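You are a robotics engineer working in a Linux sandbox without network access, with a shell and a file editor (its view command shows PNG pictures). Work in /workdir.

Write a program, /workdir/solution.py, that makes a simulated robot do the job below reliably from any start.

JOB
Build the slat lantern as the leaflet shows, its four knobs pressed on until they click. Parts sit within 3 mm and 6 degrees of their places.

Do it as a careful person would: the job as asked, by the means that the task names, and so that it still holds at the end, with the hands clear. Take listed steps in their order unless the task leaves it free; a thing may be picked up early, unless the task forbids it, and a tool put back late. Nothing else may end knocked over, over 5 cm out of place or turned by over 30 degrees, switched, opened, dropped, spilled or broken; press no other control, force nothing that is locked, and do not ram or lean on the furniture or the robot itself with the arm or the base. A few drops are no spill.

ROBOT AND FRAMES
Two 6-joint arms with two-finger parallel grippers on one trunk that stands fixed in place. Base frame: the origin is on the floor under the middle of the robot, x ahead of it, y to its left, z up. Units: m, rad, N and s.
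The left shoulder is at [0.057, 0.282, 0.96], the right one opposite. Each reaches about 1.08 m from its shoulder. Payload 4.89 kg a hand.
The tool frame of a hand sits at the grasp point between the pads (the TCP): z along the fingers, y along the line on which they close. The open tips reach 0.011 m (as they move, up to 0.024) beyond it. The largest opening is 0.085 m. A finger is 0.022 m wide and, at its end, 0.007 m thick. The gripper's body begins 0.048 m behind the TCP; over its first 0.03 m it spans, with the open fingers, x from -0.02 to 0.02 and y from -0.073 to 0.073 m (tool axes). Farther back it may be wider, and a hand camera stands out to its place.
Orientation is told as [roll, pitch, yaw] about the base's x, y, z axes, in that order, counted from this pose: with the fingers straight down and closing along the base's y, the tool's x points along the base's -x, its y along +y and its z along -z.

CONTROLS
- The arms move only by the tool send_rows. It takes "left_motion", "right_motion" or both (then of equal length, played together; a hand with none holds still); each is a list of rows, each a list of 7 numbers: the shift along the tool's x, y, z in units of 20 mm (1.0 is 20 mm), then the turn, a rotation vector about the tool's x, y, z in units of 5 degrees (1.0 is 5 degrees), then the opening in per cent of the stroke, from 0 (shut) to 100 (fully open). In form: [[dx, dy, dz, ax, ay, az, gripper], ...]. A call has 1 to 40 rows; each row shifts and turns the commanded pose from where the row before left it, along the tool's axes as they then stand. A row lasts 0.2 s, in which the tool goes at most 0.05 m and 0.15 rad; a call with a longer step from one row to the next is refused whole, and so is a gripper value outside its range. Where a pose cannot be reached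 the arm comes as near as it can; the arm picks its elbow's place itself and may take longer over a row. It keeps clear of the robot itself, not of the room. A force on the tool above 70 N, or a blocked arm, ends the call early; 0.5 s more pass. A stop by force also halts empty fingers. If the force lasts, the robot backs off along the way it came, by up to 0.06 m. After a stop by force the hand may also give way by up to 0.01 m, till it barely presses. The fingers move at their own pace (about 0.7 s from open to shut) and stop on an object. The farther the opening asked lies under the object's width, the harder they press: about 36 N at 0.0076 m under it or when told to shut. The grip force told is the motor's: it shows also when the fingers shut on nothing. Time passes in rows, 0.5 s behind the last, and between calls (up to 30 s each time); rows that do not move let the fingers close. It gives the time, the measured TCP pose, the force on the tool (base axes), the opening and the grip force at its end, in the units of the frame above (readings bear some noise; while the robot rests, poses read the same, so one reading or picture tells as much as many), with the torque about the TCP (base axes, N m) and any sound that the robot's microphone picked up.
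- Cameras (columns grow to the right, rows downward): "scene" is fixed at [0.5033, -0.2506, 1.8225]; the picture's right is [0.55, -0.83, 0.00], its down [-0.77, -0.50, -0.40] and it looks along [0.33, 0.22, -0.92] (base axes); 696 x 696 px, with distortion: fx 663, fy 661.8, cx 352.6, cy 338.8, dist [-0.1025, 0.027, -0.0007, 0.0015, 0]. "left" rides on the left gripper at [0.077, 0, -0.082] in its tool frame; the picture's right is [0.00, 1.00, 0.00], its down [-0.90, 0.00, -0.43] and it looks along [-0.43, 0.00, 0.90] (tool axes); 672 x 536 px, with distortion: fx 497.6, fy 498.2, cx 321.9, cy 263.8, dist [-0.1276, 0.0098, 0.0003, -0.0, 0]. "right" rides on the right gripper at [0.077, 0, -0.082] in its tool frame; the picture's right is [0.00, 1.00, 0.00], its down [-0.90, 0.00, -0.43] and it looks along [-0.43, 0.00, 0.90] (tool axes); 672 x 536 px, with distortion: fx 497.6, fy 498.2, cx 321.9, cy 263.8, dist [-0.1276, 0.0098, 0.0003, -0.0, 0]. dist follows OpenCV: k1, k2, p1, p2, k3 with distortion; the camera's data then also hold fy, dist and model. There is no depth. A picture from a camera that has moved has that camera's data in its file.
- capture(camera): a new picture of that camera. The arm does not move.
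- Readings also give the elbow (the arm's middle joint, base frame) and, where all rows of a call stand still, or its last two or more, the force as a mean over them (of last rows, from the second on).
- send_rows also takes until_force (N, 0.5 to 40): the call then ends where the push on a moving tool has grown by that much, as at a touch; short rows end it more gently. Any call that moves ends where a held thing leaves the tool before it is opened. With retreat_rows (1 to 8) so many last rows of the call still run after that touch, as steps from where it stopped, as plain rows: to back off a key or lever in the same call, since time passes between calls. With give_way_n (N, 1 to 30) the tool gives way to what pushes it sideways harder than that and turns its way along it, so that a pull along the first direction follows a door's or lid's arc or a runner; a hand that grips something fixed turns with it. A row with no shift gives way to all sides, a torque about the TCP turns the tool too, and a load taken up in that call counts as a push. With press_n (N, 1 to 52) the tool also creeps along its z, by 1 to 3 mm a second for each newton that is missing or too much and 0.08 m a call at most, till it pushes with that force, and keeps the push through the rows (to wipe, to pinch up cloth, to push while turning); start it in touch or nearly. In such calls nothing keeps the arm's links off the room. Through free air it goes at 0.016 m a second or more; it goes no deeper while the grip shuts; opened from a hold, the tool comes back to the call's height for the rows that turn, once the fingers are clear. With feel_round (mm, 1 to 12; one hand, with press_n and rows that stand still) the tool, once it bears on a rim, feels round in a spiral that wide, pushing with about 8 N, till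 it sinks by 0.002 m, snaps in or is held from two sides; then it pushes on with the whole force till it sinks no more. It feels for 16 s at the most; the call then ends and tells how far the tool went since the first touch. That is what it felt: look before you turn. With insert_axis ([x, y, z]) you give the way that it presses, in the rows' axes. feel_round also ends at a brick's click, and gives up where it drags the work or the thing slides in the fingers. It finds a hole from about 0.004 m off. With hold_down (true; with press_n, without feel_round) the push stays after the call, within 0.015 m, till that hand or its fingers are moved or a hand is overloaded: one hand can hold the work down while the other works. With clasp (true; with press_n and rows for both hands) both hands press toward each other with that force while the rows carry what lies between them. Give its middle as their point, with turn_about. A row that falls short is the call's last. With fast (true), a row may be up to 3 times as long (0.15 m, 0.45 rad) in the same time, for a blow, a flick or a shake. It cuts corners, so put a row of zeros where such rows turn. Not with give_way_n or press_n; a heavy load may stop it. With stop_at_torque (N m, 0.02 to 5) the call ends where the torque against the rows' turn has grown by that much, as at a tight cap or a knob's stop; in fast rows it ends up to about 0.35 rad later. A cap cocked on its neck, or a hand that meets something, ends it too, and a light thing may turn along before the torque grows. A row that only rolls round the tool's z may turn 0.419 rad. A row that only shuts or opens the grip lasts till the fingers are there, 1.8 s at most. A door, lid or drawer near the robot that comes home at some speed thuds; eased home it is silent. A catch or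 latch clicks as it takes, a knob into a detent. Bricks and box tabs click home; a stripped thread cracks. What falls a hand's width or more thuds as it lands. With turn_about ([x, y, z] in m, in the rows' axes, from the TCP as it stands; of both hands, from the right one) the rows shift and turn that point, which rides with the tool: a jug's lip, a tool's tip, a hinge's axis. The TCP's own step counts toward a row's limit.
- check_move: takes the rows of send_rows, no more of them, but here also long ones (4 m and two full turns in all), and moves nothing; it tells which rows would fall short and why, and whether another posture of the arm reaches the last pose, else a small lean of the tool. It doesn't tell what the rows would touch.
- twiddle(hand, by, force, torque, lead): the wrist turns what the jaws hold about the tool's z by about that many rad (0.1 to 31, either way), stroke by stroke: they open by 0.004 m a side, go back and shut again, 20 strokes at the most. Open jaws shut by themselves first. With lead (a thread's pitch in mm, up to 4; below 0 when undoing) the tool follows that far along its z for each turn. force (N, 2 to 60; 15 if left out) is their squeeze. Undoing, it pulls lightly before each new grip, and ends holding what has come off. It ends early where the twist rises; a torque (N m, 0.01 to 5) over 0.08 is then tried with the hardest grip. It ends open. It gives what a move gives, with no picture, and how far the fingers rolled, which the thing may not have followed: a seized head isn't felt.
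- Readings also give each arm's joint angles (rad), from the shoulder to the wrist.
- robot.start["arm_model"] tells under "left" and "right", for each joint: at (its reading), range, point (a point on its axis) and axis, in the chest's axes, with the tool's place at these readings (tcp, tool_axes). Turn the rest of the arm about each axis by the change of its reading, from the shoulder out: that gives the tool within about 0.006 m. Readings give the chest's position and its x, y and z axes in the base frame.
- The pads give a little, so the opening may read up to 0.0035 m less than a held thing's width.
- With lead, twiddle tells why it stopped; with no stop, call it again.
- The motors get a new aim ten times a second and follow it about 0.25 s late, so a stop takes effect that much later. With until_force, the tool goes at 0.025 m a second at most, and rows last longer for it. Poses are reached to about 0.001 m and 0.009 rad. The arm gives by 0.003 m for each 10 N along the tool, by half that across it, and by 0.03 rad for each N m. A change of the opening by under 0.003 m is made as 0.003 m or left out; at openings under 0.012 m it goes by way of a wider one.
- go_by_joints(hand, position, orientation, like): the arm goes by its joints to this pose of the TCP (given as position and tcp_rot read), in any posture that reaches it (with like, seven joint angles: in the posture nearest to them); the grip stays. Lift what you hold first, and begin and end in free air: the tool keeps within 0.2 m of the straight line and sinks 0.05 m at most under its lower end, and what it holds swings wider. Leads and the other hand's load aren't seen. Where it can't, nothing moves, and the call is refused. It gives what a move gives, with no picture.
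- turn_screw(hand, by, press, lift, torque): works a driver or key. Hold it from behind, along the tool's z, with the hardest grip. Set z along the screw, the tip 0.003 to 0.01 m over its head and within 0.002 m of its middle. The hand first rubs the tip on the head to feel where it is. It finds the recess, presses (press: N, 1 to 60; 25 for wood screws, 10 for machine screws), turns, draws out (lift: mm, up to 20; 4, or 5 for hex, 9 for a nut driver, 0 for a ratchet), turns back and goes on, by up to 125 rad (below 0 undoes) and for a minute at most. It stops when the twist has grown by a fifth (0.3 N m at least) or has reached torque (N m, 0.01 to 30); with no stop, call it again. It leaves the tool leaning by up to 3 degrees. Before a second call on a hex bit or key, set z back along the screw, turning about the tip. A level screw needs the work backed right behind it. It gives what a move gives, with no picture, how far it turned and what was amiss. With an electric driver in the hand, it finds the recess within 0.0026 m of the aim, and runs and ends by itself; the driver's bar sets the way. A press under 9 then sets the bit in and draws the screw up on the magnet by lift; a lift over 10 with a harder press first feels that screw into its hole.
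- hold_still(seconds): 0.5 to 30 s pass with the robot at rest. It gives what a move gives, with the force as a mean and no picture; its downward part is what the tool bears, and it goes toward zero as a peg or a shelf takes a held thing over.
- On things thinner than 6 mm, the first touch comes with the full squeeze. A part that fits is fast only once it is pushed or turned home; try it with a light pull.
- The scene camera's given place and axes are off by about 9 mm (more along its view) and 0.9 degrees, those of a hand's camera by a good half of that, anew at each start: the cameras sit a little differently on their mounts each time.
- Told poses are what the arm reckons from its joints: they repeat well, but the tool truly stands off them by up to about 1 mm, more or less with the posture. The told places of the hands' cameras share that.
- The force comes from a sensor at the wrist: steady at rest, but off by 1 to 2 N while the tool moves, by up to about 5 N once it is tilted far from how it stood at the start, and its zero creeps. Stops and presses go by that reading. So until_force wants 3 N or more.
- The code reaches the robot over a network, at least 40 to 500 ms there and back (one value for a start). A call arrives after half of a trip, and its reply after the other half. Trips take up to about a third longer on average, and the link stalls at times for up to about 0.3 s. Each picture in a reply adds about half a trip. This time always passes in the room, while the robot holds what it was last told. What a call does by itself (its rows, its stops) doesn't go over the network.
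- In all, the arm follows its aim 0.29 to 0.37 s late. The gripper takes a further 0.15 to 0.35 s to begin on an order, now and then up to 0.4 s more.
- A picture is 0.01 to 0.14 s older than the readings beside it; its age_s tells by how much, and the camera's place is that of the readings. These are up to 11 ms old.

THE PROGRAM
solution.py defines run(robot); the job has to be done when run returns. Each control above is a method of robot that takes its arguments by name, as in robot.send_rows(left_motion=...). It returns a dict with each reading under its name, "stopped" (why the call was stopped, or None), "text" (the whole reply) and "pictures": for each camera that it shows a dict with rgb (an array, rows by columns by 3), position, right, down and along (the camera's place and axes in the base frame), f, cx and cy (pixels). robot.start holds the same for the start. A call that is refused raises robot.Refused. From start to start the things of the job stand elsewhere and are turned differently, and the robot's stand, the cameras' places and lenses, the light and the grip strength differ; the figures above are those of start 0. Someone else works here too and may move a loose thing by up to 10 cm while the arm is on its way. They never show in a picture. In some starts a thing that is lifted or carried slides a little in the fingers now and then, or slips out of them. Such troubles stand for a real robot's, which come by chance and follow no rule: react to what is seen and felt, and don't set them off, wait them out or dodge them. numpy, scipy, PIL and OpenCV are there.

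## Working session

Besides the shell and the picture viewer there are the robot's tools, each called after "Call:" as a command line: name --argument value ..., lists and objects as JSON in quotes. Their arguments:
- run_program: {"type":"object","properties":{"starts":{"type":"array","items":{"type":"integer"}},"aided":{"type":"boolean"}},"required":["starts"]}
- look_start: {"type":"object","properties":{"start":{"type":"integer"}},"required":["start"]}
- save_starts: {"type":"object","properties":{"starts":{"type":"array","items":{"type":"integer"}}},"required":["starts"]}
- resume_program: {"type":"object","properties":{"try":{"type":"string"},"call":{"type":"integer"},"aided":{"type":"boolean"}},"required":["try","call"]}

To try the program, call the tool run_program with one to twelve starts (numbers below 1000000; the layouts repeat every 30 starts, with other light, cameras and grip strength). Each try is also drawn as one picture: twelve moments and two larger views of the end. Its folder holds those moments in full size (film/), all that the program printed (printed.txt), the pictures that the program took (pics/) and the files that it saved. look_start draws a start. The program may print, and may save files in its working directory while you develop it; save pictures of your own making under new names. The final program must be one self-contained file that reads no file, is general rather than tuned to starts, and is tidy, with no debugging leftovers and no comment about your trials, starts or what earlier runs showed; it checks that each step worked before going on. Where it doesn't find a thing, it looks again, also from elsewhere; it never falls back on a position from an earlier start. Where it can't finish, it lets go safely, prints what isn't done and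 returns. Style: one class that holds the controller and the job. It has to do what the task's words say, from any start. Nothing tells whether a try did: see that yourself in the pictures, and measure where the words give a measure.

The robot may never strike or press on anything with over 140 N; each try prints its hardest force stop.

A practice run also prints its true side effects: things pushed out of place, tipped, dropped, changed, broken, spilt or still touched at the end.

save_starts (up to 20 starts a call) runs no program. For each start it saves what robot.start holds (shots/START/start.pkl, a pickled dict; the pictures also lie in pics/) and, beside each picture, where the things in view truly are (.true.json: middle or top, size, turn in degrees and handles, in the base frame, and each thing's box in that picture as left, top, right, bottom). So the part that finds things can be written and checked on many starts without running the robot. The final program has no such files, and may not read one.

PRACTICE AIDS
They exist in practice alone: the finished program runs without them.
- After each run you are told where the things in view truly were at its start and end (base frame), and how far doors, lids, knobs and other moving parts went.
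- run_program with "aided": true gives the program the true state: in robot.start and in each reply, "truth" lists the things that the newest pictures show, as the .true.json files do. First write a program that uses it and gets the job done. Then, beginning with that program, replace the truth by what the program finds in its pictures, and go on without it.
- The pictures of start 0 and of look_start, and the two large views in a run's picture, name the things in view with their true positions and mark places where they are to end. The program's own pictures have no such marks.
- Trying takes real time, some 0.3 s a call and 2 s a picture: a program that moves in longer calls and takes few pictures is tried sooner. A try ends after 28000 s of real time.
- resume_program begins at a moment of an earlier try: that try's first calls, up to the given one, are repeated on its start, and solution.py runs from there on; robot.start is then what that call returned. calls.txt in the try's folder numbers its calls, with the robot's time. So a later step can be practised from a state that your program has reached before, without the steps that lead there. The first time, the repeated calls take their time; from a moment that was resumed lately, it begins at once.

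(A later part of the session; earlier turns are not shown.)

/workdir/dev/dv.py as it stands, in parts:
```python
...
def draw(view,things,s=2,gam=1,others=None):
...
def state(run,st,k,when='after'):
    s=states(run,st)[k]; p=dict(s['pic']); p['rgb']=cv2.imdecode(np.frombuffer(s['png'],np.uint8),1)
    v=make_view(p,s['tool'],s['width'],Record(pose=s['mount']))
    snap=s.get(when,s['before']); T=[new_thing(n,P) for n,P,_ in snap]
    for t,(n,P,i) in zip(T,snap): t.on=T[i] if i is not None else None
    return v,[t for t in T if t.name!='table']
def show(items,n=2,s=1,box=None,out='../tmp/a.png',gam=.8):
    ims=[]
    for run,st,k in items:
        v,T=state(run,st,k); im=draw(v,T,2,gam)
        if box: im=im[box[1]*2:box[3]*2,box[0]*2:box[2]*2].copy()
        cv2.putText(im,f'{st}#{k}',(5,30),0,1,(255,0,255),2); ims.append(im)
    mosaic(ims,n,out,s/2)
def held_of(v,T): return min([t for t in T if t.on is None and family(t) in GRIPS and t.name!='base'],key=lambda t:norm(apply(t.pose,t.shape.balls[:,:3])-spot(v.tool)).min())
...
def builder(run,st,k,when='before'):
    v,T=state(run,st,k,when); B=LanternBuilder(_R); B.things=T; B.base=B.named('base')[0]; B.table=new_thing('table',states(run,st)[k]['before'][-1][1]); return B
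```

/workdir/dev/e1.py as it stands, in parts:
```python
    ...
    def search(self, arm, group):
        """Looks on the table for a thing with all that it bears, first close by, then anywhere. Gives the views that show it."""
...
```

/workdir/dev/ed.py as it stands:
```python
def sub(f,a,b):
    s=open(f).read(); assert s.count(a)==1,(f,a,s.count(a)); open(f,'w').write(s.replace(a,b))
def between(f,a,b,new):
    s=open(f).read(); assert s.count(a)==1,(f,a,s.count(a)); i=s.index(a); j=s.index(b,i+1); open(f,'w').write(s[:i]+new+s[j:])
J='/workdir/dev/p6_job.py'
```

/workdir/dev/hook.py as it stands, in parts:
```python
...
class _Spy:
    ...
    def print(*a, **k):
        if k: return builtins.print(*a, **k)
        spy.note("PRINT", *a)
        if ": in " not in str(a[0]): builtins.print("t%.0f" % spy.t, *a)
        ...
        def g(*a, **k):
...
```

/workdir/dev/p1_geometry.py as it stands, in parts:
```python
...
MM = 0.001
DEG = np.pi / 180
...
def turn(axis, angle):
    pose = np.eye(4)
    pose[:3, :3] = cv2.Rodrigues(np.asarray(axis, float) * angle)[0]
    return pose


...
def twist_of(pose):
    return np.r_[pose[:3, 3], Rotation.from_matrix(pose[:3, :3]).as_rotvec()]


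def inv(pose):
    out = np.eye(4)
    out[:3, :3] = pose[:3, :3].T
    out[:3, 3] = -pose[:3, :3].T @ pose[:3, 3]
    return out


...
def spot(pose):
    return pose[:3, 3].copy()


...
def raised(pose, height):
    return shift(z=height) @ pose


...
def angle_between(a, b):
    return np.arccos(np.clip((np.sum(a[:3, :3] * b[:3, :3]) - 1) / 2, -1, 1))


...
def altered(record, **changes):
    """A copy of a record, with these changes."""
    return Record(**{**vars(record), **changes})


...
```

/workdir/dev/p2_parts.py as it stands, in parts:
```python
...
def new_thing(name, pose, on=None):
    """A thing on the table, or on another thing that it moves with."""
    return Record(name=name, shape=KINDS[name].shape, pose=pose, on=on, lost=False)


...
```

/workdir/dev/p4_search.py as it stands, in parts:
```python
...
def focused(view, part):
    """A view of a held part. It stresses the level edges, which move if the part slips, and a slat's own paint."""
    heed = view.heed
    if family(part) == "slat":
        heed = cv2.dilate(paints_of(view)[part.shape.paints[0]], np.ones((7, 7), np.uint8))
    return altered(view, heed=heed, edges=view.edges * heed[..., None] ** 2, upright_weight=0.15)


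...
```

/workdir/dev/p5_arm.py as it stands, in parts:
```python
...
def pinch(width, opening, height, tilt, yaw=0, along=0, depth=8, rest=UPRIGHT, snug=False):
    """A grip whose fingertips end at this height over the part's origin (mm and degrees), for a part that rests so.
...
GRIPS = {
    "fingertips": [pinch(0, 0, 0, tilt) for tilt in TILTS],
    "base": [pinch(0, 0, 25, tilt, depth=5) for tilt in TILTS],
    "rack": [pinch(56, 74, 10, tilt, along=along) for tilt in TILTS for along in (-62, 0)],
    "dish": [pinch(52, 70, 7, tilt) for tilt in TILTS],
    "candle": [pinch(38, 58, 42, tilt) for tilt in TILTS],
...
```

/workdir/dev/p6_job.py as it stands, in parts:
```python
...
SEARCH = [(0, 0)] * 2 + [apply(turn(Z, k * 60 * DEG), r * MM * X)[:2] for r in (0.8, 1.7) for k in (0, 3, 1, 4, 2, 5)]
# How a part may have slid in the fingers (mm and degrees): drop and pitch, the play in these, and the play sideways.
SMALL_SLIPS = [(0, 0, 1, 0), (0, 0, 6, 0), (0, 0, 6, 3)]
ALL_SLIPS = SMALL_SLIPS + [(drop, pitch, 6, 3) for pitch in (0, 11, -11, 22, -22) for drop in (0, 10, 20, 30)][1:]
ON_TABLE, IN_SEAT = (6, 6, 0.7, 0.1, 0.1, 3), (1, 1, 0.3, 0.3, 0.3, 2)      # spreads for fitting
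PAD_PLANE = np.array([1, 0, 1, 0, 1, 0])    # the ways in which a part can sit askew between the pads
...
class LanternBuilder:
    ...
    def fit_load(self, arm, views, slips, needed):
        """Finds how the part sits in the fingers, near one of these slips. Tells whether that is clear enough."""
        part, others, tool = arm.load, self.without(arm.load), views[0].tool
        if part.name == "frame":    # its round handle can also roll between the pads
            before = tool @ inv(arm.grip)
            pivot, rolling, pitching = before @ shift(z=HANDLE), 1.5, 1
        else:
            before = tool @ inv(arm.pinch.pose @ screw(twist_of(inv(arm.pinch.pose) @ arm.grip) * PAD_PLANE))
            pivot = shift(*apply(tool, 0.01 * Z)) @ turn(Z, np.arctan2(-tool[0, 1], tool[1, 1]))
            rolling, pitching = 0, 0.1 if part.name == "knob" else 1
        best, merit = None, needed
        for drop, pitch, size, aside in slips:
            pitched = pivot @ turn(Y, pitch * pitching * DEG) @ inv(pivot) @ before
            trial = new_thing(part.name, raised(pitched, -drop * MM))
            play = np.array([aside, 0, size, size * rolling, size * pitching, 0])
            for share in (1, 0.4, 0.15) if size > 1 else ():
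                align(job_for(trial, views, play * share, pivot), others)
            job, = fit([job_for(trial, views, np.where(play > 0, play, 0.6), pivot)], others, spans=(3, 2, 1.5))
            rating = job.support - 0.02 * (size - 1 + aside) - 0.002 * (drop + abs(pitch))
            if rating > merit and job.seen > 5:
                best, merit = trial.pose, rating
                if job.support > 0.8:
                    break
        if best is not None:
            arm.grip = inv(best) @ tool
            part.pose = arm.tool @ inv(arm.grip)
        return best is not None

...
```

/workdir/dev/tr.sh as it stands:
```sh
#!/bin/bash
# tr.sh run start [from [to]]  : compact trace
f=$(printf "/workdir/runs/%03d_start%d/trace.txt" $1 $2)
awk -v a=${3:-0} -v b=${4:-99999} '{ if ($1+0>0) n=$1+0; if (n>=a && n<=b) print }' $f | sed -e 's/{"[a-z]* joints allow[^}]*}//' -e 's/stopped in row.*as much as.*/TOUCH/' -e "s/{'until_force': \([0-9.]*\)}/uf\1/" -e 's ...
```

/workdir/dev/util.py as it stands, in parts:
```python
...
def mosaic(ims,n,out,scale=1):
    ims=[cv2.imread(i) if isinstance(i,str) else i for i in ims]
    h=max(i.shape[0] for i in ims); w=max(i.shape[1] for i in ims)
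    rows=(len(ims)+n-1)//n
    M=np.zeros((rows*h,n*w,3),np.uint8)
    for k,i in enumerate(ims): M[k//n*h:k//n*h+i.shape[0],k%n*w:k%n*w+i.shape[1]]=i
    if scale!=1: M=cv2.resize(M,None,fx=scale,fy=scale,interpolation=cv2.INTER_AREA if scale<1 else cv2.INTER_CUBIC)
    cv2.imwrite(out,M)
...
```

```bash
cd /workdir/dev; W=150 ./tr.sh 28 127 > ../tmp/t.txt; n=$(grep -n "looking for the red slat" ../tmp/t.txt | head -1 | cut -d: -f1); sed -n "$((n-44)),$((n+95))p" ../tmp/t.txt | sed 's/install\/bring\/step\///' | grep -v "LOOK#" | cut -c1-135
```

```text
360 t696 R carry/put/steer r2 p [754.5,-90.8,959.5] F [-0.3,-0.4,0.2] w 6.0 
361 t698 R carry/put/steer r2 p [755.1,-91.7,959.2] F [-0.1,-0.4,0.6] w 6.0 
362 t699 R carry/put/steer r2 p [753.6,-91.4,959.6] F [0.3,0.0,0.1] w 6.0 
363 t702 R carry/put/lower/meets r6 uf4.0 p [753.9,-91.1,952.1] F [-0.4,-0.6,0.3] w 6.0 
364 t703 R carry/put/lower/meets r23 uf4.0 p [754.0,-91.4,948.5] F [-0.2,-0.5,1.7] w 6.0 TOUCH {'TOUCH
365 t704 R carry/put/lower/meets r27 uf4.0 p [754.1,-91.4,948.5] F [-0.7,-0.5,1.0] w 6.0 TOUCH {'TOUCH
366 t706 R carry/put/lower/meets r40 uf4.0 p [754.1,-91.4,948.5] F [-0.6,-0.1,1.2] w 6.0 TOUCH {'TOUCH
367 t709 R carry/put r11 p [754.0,-91.4,988.8] F [-0.5,0.0,-0.7] w 6.0 
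 fit_load red slat d [-0.09,-0.56,0.01] [-0.27,0.05,0.1] sup 0.83/29
 refit base d [0.39,-0.1,-0.07] [-0.0,-0.01,-0.0] sup 0.82/921
 refit corner post d [0.0,0.0,0.0] [0.0,0.0,0.0] sup 0.00/1 0.00/0
 refit corner post d [-0.02,0.04,0.03] [0.02,0.0,-0.1] sup 0.99/139
369 t711 R carry/put/steer r2 p [754.2,-89.7,988.0] F [-0.4,-0.6,0.1] w 6.0 
370 t713 R carry/put/steer r2 p [755.3,-90.2,988.9] F [0.3,-0.1,0.5] w 6.0 
371 t714 R carry/put/steer r2 p [755.3,-90.1,989.0] F [0.3,0.0,0.3] w 6.0 
372 t716 R carry/put/steer r2 p [754.6,-89.2,987.8] F [-0.1,-0.2,0.1] w 6.0 
373 t718 R carry/put r9 uf4.0 p [754.6,-89.3,959.2] F [-0.1,0.1,0.6] w 6.0 
 refit base d [-0.27,-0.14,-0.11] [-0.04,0.02,-0.03] sup 0.83/930
 refit corner post d [0.0,-0.0,-0.0] [0.0,0.0,0.0] sup 1.00/1 1.00/1
 refit corner post d [-0.12,-0.2,0.08] [-0.09,0.05,0.01] sup 0.95/148
375 t721 R carry/put/steer r2 p [754.6,-89.2,959.4] F [0.3,-0.4,0.4] w 6.0 
376 t722 R carry/put/steer r2 p [753.8,-89.8,959.6] F [-0.3,0.3,0.3] w 6.0 
377 t724 R carry/put/steer r2 p [753.8,-89.8,959.5] F [-0.3,0.1,0.5] w 6.0 
378 t725 R carry/put/steer r2 p [754.4,-90.6,959.4] F [-0.4,-0.1,-0.3] w 6.0 
379 t727 R carry/put/lower/meets r6 uf4.0 p [755.2,-90.1,951.7] F [-0.7,-0.2,0.5] w 6.0 
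380 t732 R carry/put/lower/meets r23 uf4.0 p [755.4,-91.5,865.4] F [0.2,-1.6,-0.4] w 6.0 TOUCH {'TOUCH
381 t734 R carry/put/lower/meets r6 uf4.0 p [755.8,-90.8,859.6] F [0.4,-2.0,-0.1] w 6.0 TOUCH {'TOUCH
382 t736 R carry/put/lower/meets r8 uf4.0 p [755.4,-91.1,851.6] F [0.5,-1.6,-0.6] w 6.0 TOUCH {'TOUCH
383 t738 R carry/put/let_go/set_opening r1 p [755.7,-90.0,852.3] F [-0.1,-0.1,-0.1] w 13.9 
384 t740 R carry/put/let_go/back_off r7 p [752.3,-68.5,919.0] F [-0.1,0.0,-0.6] w 13.9 
385 t744 R carry/sits/peer/travel r13 p [731.0,-92.5,990.7] F [0.3,0.1,-0.2] w 13.9 
 refit base d [0.0,0.0,0.0] [0.0,0.0,0.0] sup 0.39/1209 0.47/1215 0.48/1205
 refit red slat d [0.0,0.0,0.0] [0.0,0.0,0.0] sup 0.14/91 0.24/88
387 t749 R carry/sits/peer/travel r11 p [718.0,-85.2,991.3] F [0.6,0.1,-0.3] w 13.9 
 refit base d [0.72,1.56,0.14] [0.04,0.07,0.82] sup 0.40/2453 0.54/2470 0.54/2457
 refit red slat d [-0.0,0.0,0.0] [0.0,0.0,0.0] sup 0.18/177 0.28/170
389 t755 R carry/sits/peer/travel r18 p [729.9,-107.1,990.7] F [-0.1,-0.2,-0.6] w 13.9 
 refit base d [-0.04,-0.13,0.26] [-0.02,0.04,0.01] sup 0.53/3657 0.53/3657 0.53/3657
 refit red slat d [0.0,0.0,0.0] [0.0,0.0,0.0] sup 0.25/264 0.28/261
PRINT looking for the red slat
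391 t760 R carry/locate/glances/peer/travel r6 p [767.8,-102.8,959.8] F [-0.2,-0.5,0.2] w 85.2 
393 t764 R carry/locate/glances/peer/travel r11 p [768.8,-85.9,960.3] F [0.2,-0.6,0.0] w 85.2 
395 t768 R carry/locate/glances/peer/travel r11 p [756.0,-77.2,959.8] F [0.8,0.0,0.2] w 85.2 
 FOUND red slat ([764.3,-97.7,805.3],'z',[-0.23,0.28,0.93],'x',[0.12,-0.94,0.31]) 0.78/316
 refit slat rack d [-0.25,0.2,-0.38] [0.01,-0.06,0.07] sup 0.95/2587
 TAKE red slat left w6 tilt 21->0 its rack cost 1.6
397 t777 R put_right/carry/take/take/reach_for/travel/travel r16 p [542.0,-421.0,1120.8] F [0.2,0.4,-0.4] w 85.2 
398 t783 L put_right/carry/take/take/reach_for/travel r24 p [738.4,-67.2,908.4] F [2.4,-1.2,0.6] w 18.0 
 refit red slat d [0.3,0.45,-0.02] [-0.0,0.0,-0.33] sup 0.97/38
400 t785 L put_right/carry/take/take/reach_for r4 p [744.5,-73.7,884.9] F [2.1,-0.5,0.4] w 18.0 
401 t787 L put_right/carry/take/take/reach_for r5 uf6.0 p [749.7,-78.5,866.5] F [2.0,-1.0,0.7] w 18.0 
 refit red slat d [0.0,-0.0,-0.0] [0.0,0.0,0.0] sup 0.00/0 0.00/0
403 t790 L put_right/carry/take/take/reach_for r7 p [749.4,-78.3,936.4] F [2.4,-1.5,0.3] w 18.0 
PRINT looking for the red slat
404 t792 L put_right/carry/take/take/reach_for/seek/locate/glances/peer/travel r6 p [768.7,-75.0,959.1] F [1.4,-0.6,-0.2] w 85.2 
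406 t796 L put_right/carry/take/take/reach_for/seek/locate/glances/peer/travel r11 p [746.0,-83.3,959.8] F [1.8,-0.7,0.2] w 85.2 
408 t800 L put_right/carry/take/take/reach_for/seek/locate/glances/peer/travel r11 p [744.3,-108.6,959.0] F [1.3,0.0,0.4] w 85.2 
 FOUND red slat ([757.1,-98.6,804.5],'z',[-0.05,0.3,0.95],'x',[0.12,-0.95,0.3]) 0.88/292
 refit slat rack d [-0.28,-0.2,0.21] [-0.01,0.03,-0.06] sup 0.84/1614
 refit slat rack d [-0.39,-0.13,0.34] [-0.0,0.02,-0.05] sup 0.81/483
 TAKE red slat right w6 tilt 18->0 the back grooves cost 0.7
410 t810 L carry/take/take/reach_for/travel/travel r18 p [537.8,419.4,1119.2] F [0.6,-0.5,0.3] w 85.2 
411 t814 R carry/take/take/reach_for/travel r17 p [752.7,-72.6,918.5] F [-0.1,-0.1,-0.1] w 14.4 
 refit red slat d [-0.05,0.08,0.07] [-0.0,0.03,0.11] sup 0.92/131
413 t816 R carry/take/take/reach_for r4 p [753.0,-78.6,894.3] F [-0.3,0.3,0.6] w 14.4 
414 t819 R carry/take/take/reach_for r6 uf6.0 p [755.0,-84.6,874.7] F [-0.3,-0.4,0.4] w 14.4 
 refit red slat d [0.39,0.02,0.08] [0.0,0.01,-0.06] sup 0.88/93
416 t822 R carry/take/take/reach_for r6 uf6.0 p [755.2,-92.5,851.5] F [0.2,0.2,0.3] w 14.4 
 refit red slat d [-0.35,-0.01,0.04] [0.0,-0.01,0.11] sup 0.73/104 0.71/106
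418 t824 R carry/take/take/reach_for r2 p [755.2,-92.4,851.6] F [0.1,0.3,0.4] w 14.4 
419 t825 R carry/take/take/shut_on/set_opening r1 p [756.1,-91.8,851.5] F [-0.5,-0.2,0.0] w 6.0 
420 t827 R carry/take/take r5 p [756.3,-92.5,873.0] F [-0.5,0.2,-0.1] w 6.0 
 fit_load red slat d [0.3,0.09,0.11] [-0.21,0.21,0.03] sup 0.90/18
422 t832 R carry/put/travel r15 p [756.5,-101.1,966.5] F [0.5,0.4,-0.7] w 6.0 
 fit_load red slat d [0.0,0.0,0.0] [0.0,0.0,0.0] sup 0.56/29 0.61/29 0.72/29
424 t835 R carry/put/check_load r6 p [756.1,-101.0,1017.0] F [0.4,0.0,0.1] w 6.0 
 fit_load red slat d [-0.85,6.61,-12.79] [17.89,2.35,-0.16] sup 0.62/58 0.57/58 0.69/59 0.61/59 0.52/59 0.51/62 0.61/59 0.59/60 0.20/87
 refit base d [0.13,-0.37,-0.28] [0.03,-0.06,-0.11] sup 0.83/975
 refit corner post d [-0.13,0.06,0.0] [-0.0,0.0,-0.12] sup 0.85/32
 refit corner post d [0.16,-0.0,0.01] [0.13,-0.07,-0.52] sup 0.92/156
426 t843 R carry/put/steer r9 p [755.9,-88.1,980.8] F [-0.4,-0.1,0.6] w 6.0 
427 t845 R carry/put/steer r2 p [754.9,-88.8,980.9] F [-0.1,-0.5,0.4] w 6.0 
428 t846 R carry/put/steer r2 p [755.7,-88.3,980.7] F [-0.5,-0.5,-0.7] w 6.0 
429 t848 R carry/put/steer r2 p [755.7,-88.5,980.8] F [-0.3,-0.2,-0.5] w 6.0 
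430 t850 R carry/put r9 uf4.0 p [755.5,-88.5,952.8] F [-0.3,-0.3,0.1] w 6.0 
 refit base d [0.03,0.42,0.07] [-0.01,-0.07,0.2] sup 0.83/905
 refit corner post d [0.0,0.0,0.0] [0.0,0.0,0.0] sup 0.00/0 0.00/0
 refit corner post d [-0.09,-0.04,0.09] [-0.02,0.03,0.01] sup 0.98/148
432 t853 R carry/put/lower/meets r6 uf4.0 p [755.6,-88.6,944.5] F [0.0,-0.1,0.6] w 6.0 
433 t858 R carry/put/lower/meets r21 uf4.0 p [755.3,-89.3,870.3] F [-0.6,-1.8,-0.5] w 6.0 TOUCH {'TOUCH
434 t859 R carry/put/lower/meets r8 uf4.0 p [755.8,-89.5,860.7] F [0.1,-1.2,-0.1] w 6.0 TOUCH {'TOUCH
435 t861 R carry/put/lower/meets r9 uf4.0 p [755.1,-89.5,855.7] F [-0.5,-1.5,-0.9] w 6.0 TOUCH {'TOUCH
436 t869 R carry/put r33 p [755.5,-88.9,980.8] F [-0.2,-0.1,-0.1] w 6.0 
 fit_load red slat d [-0.19,-0.11,0.01] [-0.05,0.13,0.18] sup 0.92/27
 refit base d [0.05,0.61,-0.06] [0.02,0.01,0.25] sup 0.84/921
 refit corner post d [-0.0,-0.0,0.0] [0.0,0.0,0.0] sup 0.00/0 0.00/0
 refit corner post d [0.01,-0.04,0.03] [-0.03,-0.01,0.61] sup 0.99/141
438 t871 R carry/put/steer r2 p [755.3,-86.8,981.5] F [-0.3,0.2,-0.1] w 6.0 
439 t874 R carry/put r9 uf4.0 p [755.2,-87.1,952.1] F [-0.7,0.0,0.2] w 6.0 
 refit base d [0.06,-0.4,-0.04] [-0.07,-0.01,0.05] sup 0.84/904
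 refit corner post d [0.0,0.0,-0.0] [0.0,0.0,0.0] sup 0.00/0 0.00/0
 refit corner post d [0.03,-0.16,0.05] [-0.09,-0.03,0.06] sup 0.95/150
441 t876 R carry/put/steer r2 p [755.2,-87.1,952.1] F [-0.5,0.3,0.4] w 6.0 
442 t878 R carry/put/steer r2 p [755.2,-87.1,952.2] F [-0.8,0.1,0.1] w 6.0 
443 t879 R carry/put/steer r2 p [754.4,-87.5,952.1] F [-0.8,0.4,0.3] w 6.0 
444 t880 R carry/put/steer r2 p [754.4,-87.5,952.0] F [-0.9,0.2,0.3] w 6.0 
445 t882 R carry/put/lower/meets r5 uf4.0 p [754.9,-87.2,943.8] F [-0.5,0.3,0.6] w 6.0 
446 t887 R carry/put/lower/meets r21 uf4.0 p [755.9,-88.8,861.1] F [-0.6,-1.5,-0.4] w 6.0 TOUCH {'TOUCH
447 t889 R carry/put/lower/meets r6 uf4.0 p [755.9,-88.5,856.2] F [0.5,-2.0,-0.9] w 6.0 TOUCH {'TOUCH
448 t891 R carry/put/lower/meets r7 uf4.0 p [755.9,-89.1,851.2] F [-0.4,-2.3,0.3] w 6.0 TOUCH {'TOUCH
449 t892 R carry/put/let_go/set_opening r1 p [755.7,-87.9,852.0] F [-0.2,-0.1,0.5] w 13.9 
450 t895 R carry/put/let_go/back_off r7 p [751.9,-67.2,918.4] F [-0.5,-0.1,-0.1] w 13.9 
451 t898 R carry/sits/peer/travel r13 p [732.2,-90.3,991.3] F [0.2,0.1,-0.3] w 13.9 
 refit base d [0.0,-0.0,0.0] [0.0,0.0,0.0] sup 0.47/1207 0.48/1210 0.41/1194
 refit red slat d [0.0,0.0,0.0] [0.0,0.0,0.0] sup 0.17/91 0.17/89
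453 t903 R carry/sits/peer/travel r11 p [718.4,-82.3,991.4] F [-0.1,-0.3,0.2] w 13.9 
```

```bash
cd /workdir/dev; W=260 ./tr.sh 28 127 336 360 | sed 's/install\/bring\/step\///' | grep -v "steer" | cut -c1-230; W=300 ./tr.sh 28 127 422 425 | grep fit_load;  W=200 ./tr.sh 28 127 470 500 | sed 's/install\/bring\/step\///' | grep -v "steer\|refit" | cut -c1-200
```

```text
336 LOOK#83 right carry/put
 fit_load red slat d [0.05,-0.77,0.0] [-0.3,-0.02,0.04] sup 0.83/28
 refit base d [-0.02,0.41,-0.03] [0.08,0.02,0.13] sup 0.82/920
 refit corner post d [0.0,0.0,-0.0] [0.0,0.0,0.0] sup 0.00/0 0.00/0
 refit corner post d [0.19,0.1,0.01] [0.03,-0.09,0.6] sup 0.98/139
341 t667 R carry/put r9 uf4.0 p [755.4,-89.0,959.6] F [0.0,-0.1,0.7] w 6.0 
342 LOOK#84 right carry/put
 refit base d [0.01,0.05,0.0] [-0.01,0.04,-0.06] sup 0.83/935
 refit corner post d [0.0,0.0,0.0] [0.0,0.0,0.0] sup 1.00/1 1.00/1
 refit corner post d [-0.09,-0.03,0.08] [-0.02,0.04,0.08] sup 0.96/152
347 t676 R carry/put/lower/meets r6 uf4.0 p [755.3,-89.1,950.7] F [0.0,-0.2,0.2] w 6.0 
348 t677 R carry/put/lower/meets r22 uf4.0 p [755.6,-89.1,949.0] F [0.1,-0.7,0.8] w 6.0 TOUCH {'TOUCH
349 t679 R carry/put/lower/meets r27 uf4.0 p [755.3,-89.5,948.9] F [-0.3,-0.7,0.8] w 6.0 TOUCH {'TOUCH
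350 t680 R carry/put/lower/meets r40 uf4.0 p [755.5,-89.5,948.9] F [-0.1,-0.6,1.3] w 6.0 TOUCH {'TOUCH
351 t684 R carry/put r11 p [754.6,-88.9,988.6] F [0.0,-0.1,-0.1] w 6.0 
352 LOOK#85 right carry/put
 fit_load red slat d [0.05,0.96,0.0] [0.4,-0.05,-0.07] sup 0.86/28
 refit base d [-0.34,-0.05,0.08] [-0.01,0.01,0.01] sup 0.82/951
 refit corner post d [-0.0,0.0,-0.0] [0.0,0.0,0.0] sup 1.00/9 1.00/9
 refit corner post d [-0.07,-0.06,0.01] [-0.03,0.03,-0.08] sup 0.96/154
357 t693 R carry/put r9 uf4.0 p [753.7,-91.1,960.1] F [-0.3,0.0,0.3] w 6.0 
358 LOOK#86 right carry/put
 refit base d [0.23,0.06,-0.09] [0.02,-0.02,0.07] sup 0.83/923
 refit corner post d [-0.0,-0.0,0.0] [0.0,0.0,0.0] sup 0.29/7 0.20/5
 refit corner post d [0.06,0.09,0.02] [0.04,-0.03,0.22] sup 0.98/143
 fit_load red slat d [0.0,0.0,0.0] [0.0,0.0,0.0] sup 0.56/29 0.61/29 0.72/29
 fit_load red slat d [-0.85,6.61,-12.79] [17.89,2.35,-0.16] sup 0.62/58 0.57/58 0.69/59 0.61/59 0.52/59 0.51/62 0.61/59 0.59/60 0.20/87 0.24/87 0.64/59 0.61/57 0.62/73 0.62/79 0.45/83 0.24/88 0.24/86 0.30/67 0.15/45 0.93/49
470 t934 R carry/take/take/reach_for r2 p [756.3,-90.2,852.1] F [0.2,0.0,1.0] w 13.9 
471 t936 R carry/take/take/shut_on/set_opening r1 p [756.2,-90.3,852.0] F [0.0,-0.3,0.6] w 6.0 
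472 t938 R carry/take/take r5 p [756.4,-90.0,873.4] F [-0.8,0.0,0.4] w 6.0 
473 LOOK#118 right carry/take/take
 fit_load red slat d [-0.06,0.05,0.07] [-0.12,-0.32,0.17] sup 0.91/17
474 t942 R carry/put/travel r14 p [758.2,-99.3,966.6] F [0.1,-0.3,0.1] w 6.0 
475 LOOK#119 right carry/put
 fit_load red slat d [0.14,-0.25,-0.21] [-0.08,-0.04,-0.08] sup 0.64/29 0.63/29 0.73/29
478 t949 R carry/put r9 uf4.0 p [757.5,-98.7,938.2] F [0.1,0.2,0.1] w 6.0 
479 LOOK#120 right carry/put
484 t958 R carry/put/lower/meets r6 uf4.0 p [757.2,-98.9,929.9] F [-0.4,-0.2,0.0] w 6.0 
485 t963 R carry/put/lower/meets r23 uf4.0 p [757.6,-98.8,822.5] F [0.1,0.5,0.9] w 6.0 
486 t965 R carry/put/lower/meets r2 uf4.0 p [757.5,-98.9,821.3] F [0.1,0.2,0.4] w 6.0 
487 t966 R carry/put/let_go/set_opening r1 p [757.5,-98.9,821.3] F [0.0,-0.1,0.6] w 13.9 
488 t969 R carry/put/let_go/back_off r7 p [757.3,-98.6,891.8] F [0.1,0.4,-0.4] w 13.9 
489 t972 R carry/sits/peer/travel r13 p [731.8,-91.1,991.2] F [-0.3,-0.3,-0.6] w 13.9 
490 LOOK#121 right carry/sits/peer
PRINT red slat: in the back grooves
 TAKE red slat right w6 tilt 0->0 the right grooves cost 0.6
491 t978 R carry/take/take/reach_for/travel r19 p [675.0,60.4,863.7] F [0.0,-0.3,0.4] w 13.9 
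492 LOOK#122 right carry/take/take/reach_for
493 t980 R carry/take/take/reach_for r4 p [674.9,60.3,838.0] F [0.0,0.0,0.6] w 13.9 
494 t983 R carry/take/take/reach_for r6 uf6.0 p [675.7,60.6,817.7] F [-0.2,-0.3,-0.1] w 13.9 
495 LOOK#123 right carry/take/take/reach_for
496 t986 R carry/take/take/reach_for r6 uf6.0 p [675.8,60.6,793.4] F [0.1,-0.2,0.3] w 13.9 
497 LOOK#124 right carry/take/take/reach_for
498 t988 R carry/take/take/reach_for r2 p [675.9,60.7,792.2] F [-0.5,-0.1,0.1] w 13.9 
499 t989 R carry/take/take/shut_on/set_opening r1 p [675.8,60.6,792.2] F [-0.5,0.0,0.1] w 6.0 
500 t991 R carry/take/take r5 p [675.6,60.4,814.6] F [-0.4,-0.3,-0.1] w 6.0 
```

```bash
cd /workdir; for f in runs/02[3-8]_*/trace.txt runs/01[5-8]_*/trace.txt; do grep "fit_load" $f | python -c "
import sys,re
for l in sys.stdin:
    m=re.search(r'fit_load (.*) d \[(.*?)\] \[(.*?)\] sup (.*)',l)
    d=[float(x) for x in m[2].split(',')]; a=[float(x) for x in m[3].split(',')]
    if 'slat' in m[1] and sum(x*x for x in a)>49: print('$f'[5:17],m[1],[round(x) for x in d],[round(x) for x in a],' '.join(s[2:4] if s[0]=='0' else '100' for s in m[4].split()))
"; done
```

```text
027_start118 yellow slat [1, 0, 4] [0, -8, 0] 71 91
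028_start127 red slat [-1, 9, -20] [18, 2, 0] 54 56 66 55 52 67 58 54 55 28 63 54 87
028_start127 red slat [-1, 7, -13] [18, 2, 0] 62 57 69 61 52 51 61 59 20 24 64 61 62 62 45 24 24 30 15 93
028_start127 teal slat [-2, 9, -21] [18, 3, 0] 54 61 65 55 51 68 61 61 38 39 62 57 85
```

```bash
cd /workdir; cat > dev/t72.py <<'E'
import sys,re,glob
for f in sorted(glob.glob('runs/0[12]*/trace.txt')):
  for l in open(f):
    m=re.search(r'fit_load (.*) d \[(.*?)\] \[(.*?)\] sup (.*)',l)
    if not m: continue
    d=[float(x) for x in m[2].split(',')]; a=[float(x) for x in m[3].split(',')]
    if sum(x*x for x in a)>36 or sum(x*x for x in d)>49 or len(m[4].split())>3 and f[5:8]>'018': print(f[5:17],m[1],[round(x) for x in d],[round(x) for x in a],' '.join(s[2:4] if s[0]=='0' else '100' for s in m[4].split()))
E
python dev/t72.py | cut -c1-130 | tail -60; cat dev/res.py; grep -n "LOOK#8[0-3] " runs/028_start127/trace.txt
```

```text
013_start7/t teal slat [0, 4, -10] [17, 1, 0] 38 68 71 39 46 71 72 40 37 57 60 62 47 45 42 31 40 18 22 91
015_start42/ yellow slat [0, -7, -9] [-7, 0, 0] 14 69
019_start93/ corner post [0, 0, 0] [0, 0, 0] 60 62 61 63 37 14 61 30 14 11 63 36 23 25 37 23 29 21 77 77 29 27
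019_start93/ teal slat [-1, 13, -24] [18, 2, 0] 12 31 29 66 65 34 32 95
019_start93/ teal slat [0, 1, 3] [-2, 0, 0] 52 68 78 70 27 77 56 56 34 36 67 71 44 75 54 47 49 07 40 37 40 74
019_start93/ teal slat [0, 1, 1] [-1, 0, 0] 47 63 75 68 31 73 46 58 59 31 64 64 38 72 46 52 60 04 63 38 35 75
019_start95/ door post [0, 1, -28] [0, 0, 0] 28 36 37 45 87
022_start89/ yellow slat [0, 0, 0] [0, -1, 0] 64 67 65 62 58 41 45 38 41 24 39 32 31 28 38 34 12 14 28 28 28 28
025_start86/ knob [0, 0, 0] [0, 0, 0] 59 59 58 40 28 28 59 41 28 28 53 38 26 25 57 39 29 29 58 37 26 26
027_start110 red slat [0, 3, -6] [6, 1, 0] 44 80 92
027_start114 door post [-2, 0, -29] [0, 1, 0] 19 34 34 48 72 81
027_start114 yellow slat [-3, 0, -8] [-1, 6, 0] 48 72 94
027_start117 candle [0, 0, -7] [0, 1, 0] 32 69 73 73 42 38 60 74 41 28 37 68 42 32 38 33 42 19 31 25 25 29
027_start118 door post [1, 1, -29] [0, 1, 0] 14 37 34 38 71 86
027_start118 yellow slat [1, 0, 4] [0, -8, 0] 71 91
028_start121 door post [5, -2, -25] [-1, -2, 0] 23 32 41 46 80 74 32 43 36 58 32 40 79 80 30 39 33 31 29 40 40 32
028_start122 teal slat [-1, 3, -12] [7, 1, 0] 18 69 97
028_start123 red slat [0, -2, 0] [-3, 0, 0] 26 66 66 66 14 37 66 66 39 34 60 59 59 58 44 46 32 25 10 65 50 20
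028_start123 teal slat [0, 1, -12] [5, 0, 0] 18 65 94
028_start127 red slat [-1, 9, -20] [18, 2, 0] 54 56 66 55 52 67 58 54 55 28 63 54 87
028_start127 red slat [-1, 7, -13] [18, 2, 0] 62 57 69 61 52 51 61 59 20 24 64 61 62 62 45 24 24 30 15 93
028_start127 teal slat [-2, 9, -21] [18, 3, 0] 54 61 65 55 51 68 61 61 38 39 62 57 85
028_start128 door post [0, 0, 0] [0, 0, 0] 74 75 77 77 44 43 75 46 26 27 37 33 45 45 27 26 25 20 28 23 25 06
028_start131 candle [-2, -1, -8] [0, 1, 0] 25 42 71
# res.py run:st:call:name ... -> appends a resume scenario to solution.py
from dv import *
import base64
D=[]
for a in sys.argv[1:]:
    run,st,call,name=a.split(':'); run,st,call=int(run),int(st),int(call); S=states(run,st)
    s=next(s for s in S if s['n']>call); mv=[m for m in pickle.load(open(rundir(run,st)+'/moves.pkl','rb')) if m[0]<=call][-1]
    D.append(dict(at=np.r_[mv[5]['left_position'],mv[5]['right_position']].tolist(),snap=[(n,P.tolist(),i) for n,P,i in s['before']],cam=s['cam'],name=name.replace('_',' '),mounts={c:[x for x in S if x['cam']==c][-1]['mount'].tolist() for c in('left','right')}))
open('../solution.py','a').write('''

SNAPS = %r
def scenario(b, spy):
    d = min(SNAPS, key=lambda d: norm(np.r_[spot(b.left.tool), spot(b.right.tool)] - d["at"]))
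    T = [new_thing(n, np.array(P)) for n, P, _ in d["snap"]]
    for t, (n, P, i) in zip(T, d["snap"]): t.on = T[i] if i is not None else None
    b.table = T.pop(); b.things = T; b.base = b.named("base")[0]
    for a in b.arms: a.mount.pose = np.array(d["mounts"][a.name]); a.opening = min(a.width, STROKE)
    arm = getattr(b, d["cam"])
    part = min([t for t in T if t.name == d["name"] and not t.on], key=lambda t: norm((spot(t.pose) - spot(arm.tool))[:2]))
    def build():
        b.locate(arm, part)
        b.persist(lambda: b.put_right(part) if fallen(part) else True, "no luck")
        print("UPRIGHT", part.name, np.round(spot(part.pose) * 1e3)); b.left_to_do = []
    b.build = build
''' % D)
479:317 LOOK#80 right install/bring/step/carry/put/look
488:323 LOOK#81 right install/bring/step/carry/put/look
498:329 LOOK#82 right install/bring/step/carry/put/look
508:336 LOOK#83 right install/bring/step/carry/put/look
```

Call:
run_program --starts '[127]'

```text
start 127: the program ran to its end; ended at 1428 s after 728 calls; force stops 0; side effects: none; picture: runs/029_start127/film.png
truly, at the start (base frame, m): lantern base middle [0.888, -0.135, 0.754], turned -175.0 degrees; candle dish middle [0.723, -0.388, 0.75], turned -78.0 degrees; pillar candle middle [0.835, -0.563, 0.775], turned -30.0 degrees; corner post middle [0.858, -0.276, 0.83], turned -80.0 degrees; corner post middle [0.736, -0.298, 0.83], turned 10.0 degrees; door post middle [0.919, -0.265, 0.83], turned -80.0 degrees; door post middle [0.797, -0.287, 0.83], turned 100.0 degrees; red slat middle [0.8, 0.048, 0.765], turned -92.0 degrees; red slat middle [0.676, 0.052, 0.765], turned -92.0 degrees; red slat middle [0.893, 0.045, 0.765], turned -92.0 degrees; yellow slat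 middle [0.738, 0.05, 0.765], turned -92.0 degrees; yellow slat middle [0.924, 0.044, 0.765], turned -92.0 degrees; yellow slat middle [0.831, 0.047, 0.765], turned -92.0 degrees; teal slat middle [0.707, 0.051, 0.765], turned -92.0 degrees; teal slat middle [0.862, 0.046, 0.765], turned -92.0 degrees; teal slat middle [0.769, 0.049, 0.765], turned -92.0 degrees
truly, at the end (base frame, m): lantern base middle [0.701, -0.103, 0.754], turned -174.0 degrees; candle dish middle [0.7, -0.104, 0.773], turned -26.0 degrees; pillar candle middle [0.7, -0.104, 0.803], turned 6.0 degrees; corner post middle [0.749, -0.043, 0.832], turned -173.0 degrees; corner post middle [0.761, -0.152, 0.832], turned 96.0 degrees; door post middle [0.64, -0.055, 0.832], turned 6.0 degrees; door post middle [0.652, -0.164, 0.832], turned 6.0 degrees; red slat middle [0.756, -0.097, 0.787], turned -84.0 degrees; red slat middle [0.706, -0.158, 0.787], turned 6.0 degrees; red slat middle [0.695, -0.048, 0.787], turned 6.0 degrees; yellow slat middle [0.707, -0.158, 0.826], turned -174.0 degrees; yellow slat middle [0.694, -0.049, 0.826], turned 6.0 degrees; yellow slat middle [0.756, -0.098, 0.826], turned -84.0 degrees; teal slat middle [0.707, -0.158, 0.865], turned 6.0 degrees; teal slat middle [0.756, -0.097, 0.865], turned 96.0 degrees; lantern top middle [0.7, -0.103, 0.917], turned -84.0 degrees
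t1428 The lantern is built.
end t1428 calls 728 pics 174 cpu 76
```

```bash
cd /workdir; grep -B1 "fit_load.*slat" runs/029_start127/trace.txt | grep -v "^--" | paste - - | sed 's/install.bring.step.carry.//; s/  */ /g; s/, /,/g' | cut -c1-190
```

```text
246 LOOK#62 left take/take/look	 fit_load red slat d [0.15,-0.73,0.44] [-0.63,0.12,0.27] sup 0.89/30
248 LOOK#63 left put/look	 fit_load red slat d [0.01,0.07,0.06] [0.05,0.01,0.12] sup 0.91/30
276 LOOK#69 right take/take/look	 fit_load red slat d [0.02,0.37,0.22] [0.29,-0.13,-0.18] sup 0.94/29
278 LOOK#70 right put/look	 fit_load red slat d [0.0,0.0,0.0] [0.0,0.0,0.0] sup 0.56/31 0.61/29 0.64/29
280 LOOK#71 right put/check_load/look	 fit_load red slat d [-0.76,5.69,-10.64] [17.56,1.71,-0.01] sup 0.56/62 0.63/59 0.68/58 0.61/59 0.53/59 0.66/62 0.60/60 0.59/59 0.55/59 0.36/66 0.63/58 
292 LOOK#73 right put/look	 fit_load red slat d [-0.03,-0.27,0.01] [-0.12,0.02,0.13] sup 0.93/27
304 LOOK#75 right put/look	 fit_load red slat d [0.03,-0.31,0.0] [-0.1,0.0,0.0] sup 0.89/27
333 LOOK#81 right take/take/look	 fit_load red slat d [-0.14,-0.31,0.12] [-0.36,0.18,0.03] sup 0.98/30
335 LOOK#82 right put/look	 fit_load red slat d [0.05,0.18,0.05] [-0.0,-0.07,-0.08] sup 0.94/31
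379 LOOK#92 left take/take/look	 fit_load yellow slat d [-0.08,-0.4,0.19] [-0.4,0.06,0.29] sup 0.94/28
381 LOOK#93 left put/look	 fit_load yellow slat d [-0.09,0.06,0.04] [-0.02,0.11,-0.01] sup 0.97/28
410 LOOK#99 right take/take/look	 fit_load yellow slat d [-0.43,0.12,0.15] [-0.05,0.01,0.05] sup 0.92/31
412 LOOK#100 right put/look	 fit_load yellow slat d [0.1,0.15,-0.07] [0.37,0.11,-0.12] sup 0.79/30 0.76/30 0.84/29
433 LOOK#106 right take/take/look	 fit_load yellow slat d [-0.57,-0.09,-0.23] [0.19,-0.17,-0.01] sup 0.94/29
435 LOOK#107 right put/look	 fit_load yellow slat d [0.05,0.01,-0.06] [-0.04,-0.2,0.0] sup 0.94/29
461 LOOK#113 left take/take/look	 fit_load teal slat d [-0.13,-0.4,0.25] [-0.32,0.08,-0.44] sup 0.89/28
463 LOOK#114 left put/look	 fit_load teal slat d [-0.19,0.09,0.02] [0.01,0.25,0.08] sup 0.97/29
492 LOOK#120 right take/take/look	 fit_load teal slat d [-0.27,-0.45,0.28] [-0.36,-0.04,-0.18] sup 0.99/30
494 LOOK#121 right put/look	 fit_load teal slat d [-0.1,-0.09,-0.01] [-0.06,-0.05,-0.11] sup 0.61/31 0.60/31 0.64/30
537 LOOK#131 right take/take/look	 fit_load teal slat d [-0.24,-0.25,0.14] [-0.24,-0.15,0.04] sup 0.94/30
539 LOOK#132 right put/look	 fit_load teal slat d [-0.09,0.28,0.0] [0.09,0.06,-0.07] sup 0.95/31
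```

```bash
cd /workdir/dev; export OMP_NUM_THREADS=1; cat > t73.py <<'E'
from dv import *
ims=[]
for k,when in ((69,'after'),(70,'before'),(71,'before'),(71,'after'),(121,'after')):
    v,T=state(29,127,k,when); h=held_of(v,T); f=focused(v,h)
    b=(slice(60*3,330*3),slice(270*3,390*3))
    ims.append(draw(f,[h],3,.7,T)[b])
    ims.append(cv2.resize((255*f.heed).astype(np.uint8)[...,None].repeat(3,2),None,fx=3,fy=3)[b])
mosaic(ims,10,'../tmp/a.png',.5)
E
python t73.py
```

```text
(no output)
```

View /workdir/tmp/a.png

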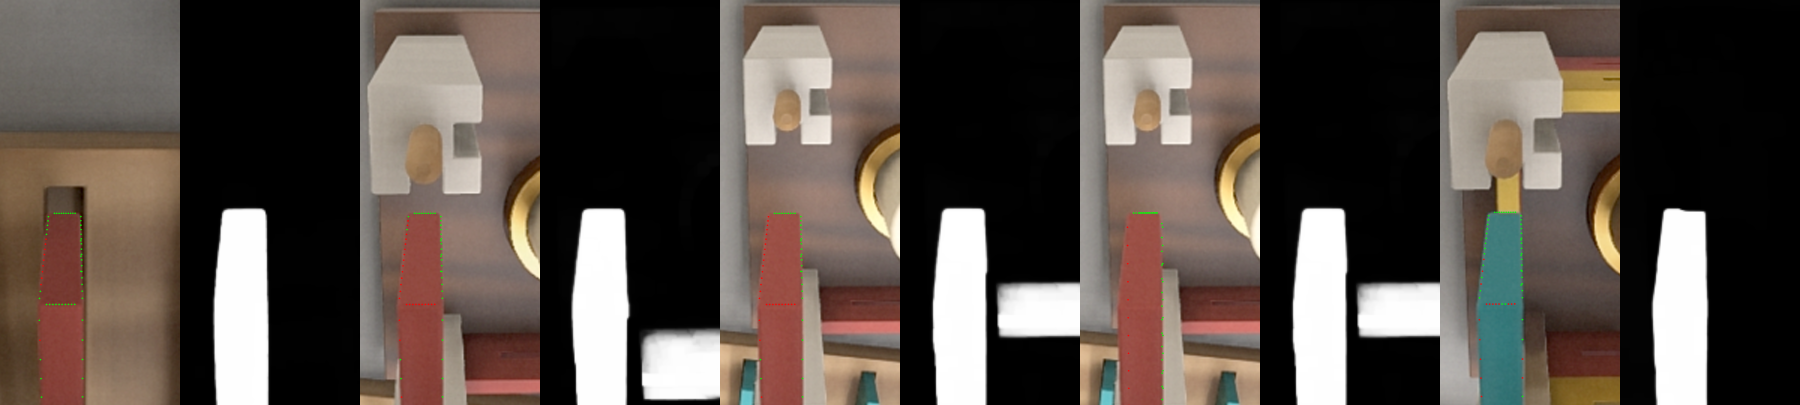

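```bash
cd /workdir/dev; export OMP_NUM_THREADS=1; cat > e25.py <<'E'
from ed import *
between(J,'# How a part may have slid','ON_TABLE, IN_SEAT','''# How a part may have slid in the fingers: its drop (mm), the play in drop and pitch (degrees), and the play sideways.
SMALL_SLIPS = [(0, 1, 0), (0, 6, 0), (0, 6, 3)]
ALL_SLIPS = SMALL_SLIPS + [(drop, 6, 3) for drop in (10, 20, 30)]
''')
sub(J,'''        for drop, pitch, size, aside in slips:
            pitched = pivot @ turn(Y, pitch * pitching * DEG) @ inv(pivot) @ before
            trial = new_thing(part.name, raised(pitched, -drop * MM))
''','''        for drop, size, aside in slips:
            trial = new_thing(part.name, raised(before, -drop * MM))
''')
sub(J,'''0.002 * (drop + abs(pitch))
            if rating > merit and job.seen > 5:''','''0.002 * drop
            if rating > merit and job.seen > 5:''')
E
python e25.py; sed -n '/def fit_load/,/def overview/p' p6_job.py; cat > t74.py <<'E'
from dv import *
B=builder(29,127,70); v0,T=state(29,127,70,'before'); v1,_=state(29,127,71,'before')
arm=B.right; arm.load=held_of(v0,B.things); arm.tool=v0.tool; arm.grip=inv(arm.load.pose)@v0.tool
arm.pinch=min(GRIPS['slat'],key=lambda g:angle_between(g.pose,arm.grip)); p0=arm.load.pose
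print(np.round(twist_of(inv(arm.pinch.pose)@arm.grip),4))
V=[focused(v0,arm.load),altered(focused(v1,arm.load),tool=v0.tool,gripper=v0.gripper)]
print(B.fit_load(arm,V[:1],SMALL_SLIPS,.6),B.fit_load(arm,V,ALL_SLIPS,.4),(spot(arm.load.pose)-spot(p0))*1e3,angle_between(p0,arm.load.pose)/DEG)
E
python t74.py
```

```text
    def fit_load(self, arm, views, slips, needed):
        """Finds how the part sits in the fingers, near one of these slips. Tells whether that is clear enough."""
        part, others, tool = arm.load, self.without(arm.load), views[0].tool
        if part.name == "frame":    # its round handle can also roll between the pads
            before = tool @ inv(arm.grip)
            pivot, rolling, pitching = before @ shift(z=HANDLE), 1.5, 1
        else:
            before = tool @ inv(arm.pinch.pose @ screw(twist_of(inv(arm.pinch.pose) @ arm.grip) * PAD_PLANE))
            pivot = shift(*apply(tool, 0.01 * Z)) @ turn(Z, np.arctan2(-tool[0, 1], tool[1, 1]))
            rolling, pitching = 0, 0.1 if part.name == "knob" else 1
        best, merit = None, needed
        for drop, size, aside in slips:
            trial = new_thing(part.name, raised(before, -drop * MM))
            play = np.array([aside, 0, size, size * rolling, size * pitching, 0])
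            for share in (1, 0.4, 0.15) if size > 1 else ():
                align(job_for(trial, views, play * share, pivot), others)
            job, = fit([job_for(trial, views, np.where(play > 0, play, 0.6), pivot)], others, spans=(3, 2, 1.5))
            rating = job.support - 0.02 * (size - 1 + aside) - 0.002 * drop
            if rating > merit and job.seen > 5:
                best, merit = trial.pose, rating
                if job.support > 0.8:
                    break
        if best is not None:
            arm.grip = inv(best) @ tool
            part.pose = arm.tool @ inv(arm.grip)
        return best is not None

    def check_load(self, arm, view):
        """Finds how the carried part sits in the fingers; if in doubt, also against another background."""
        views = [focused(view, arm.load)]
        if not self.fit_load(arm, views, SMALL_SLIPS, 0.6):
            self.glide(arm, raised(arm.tool, 0.05))
            views.append(altered(focused(self.look(arm), arm.load), tool=view.tool, gripper=view.gripper))
            if not self.fit_load(arm, views, ALL_SLIPS, 0.4):
                raise RuntimeError(f"the {arm.load.name} can't be made out in the fingers")

    def overview(self, standpoint=0):
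[-0.   -0.   -0.   -0.    0.01 -0.  ]
False True [ 0.03 -0.07  0.02] 0.14599551600286126
```

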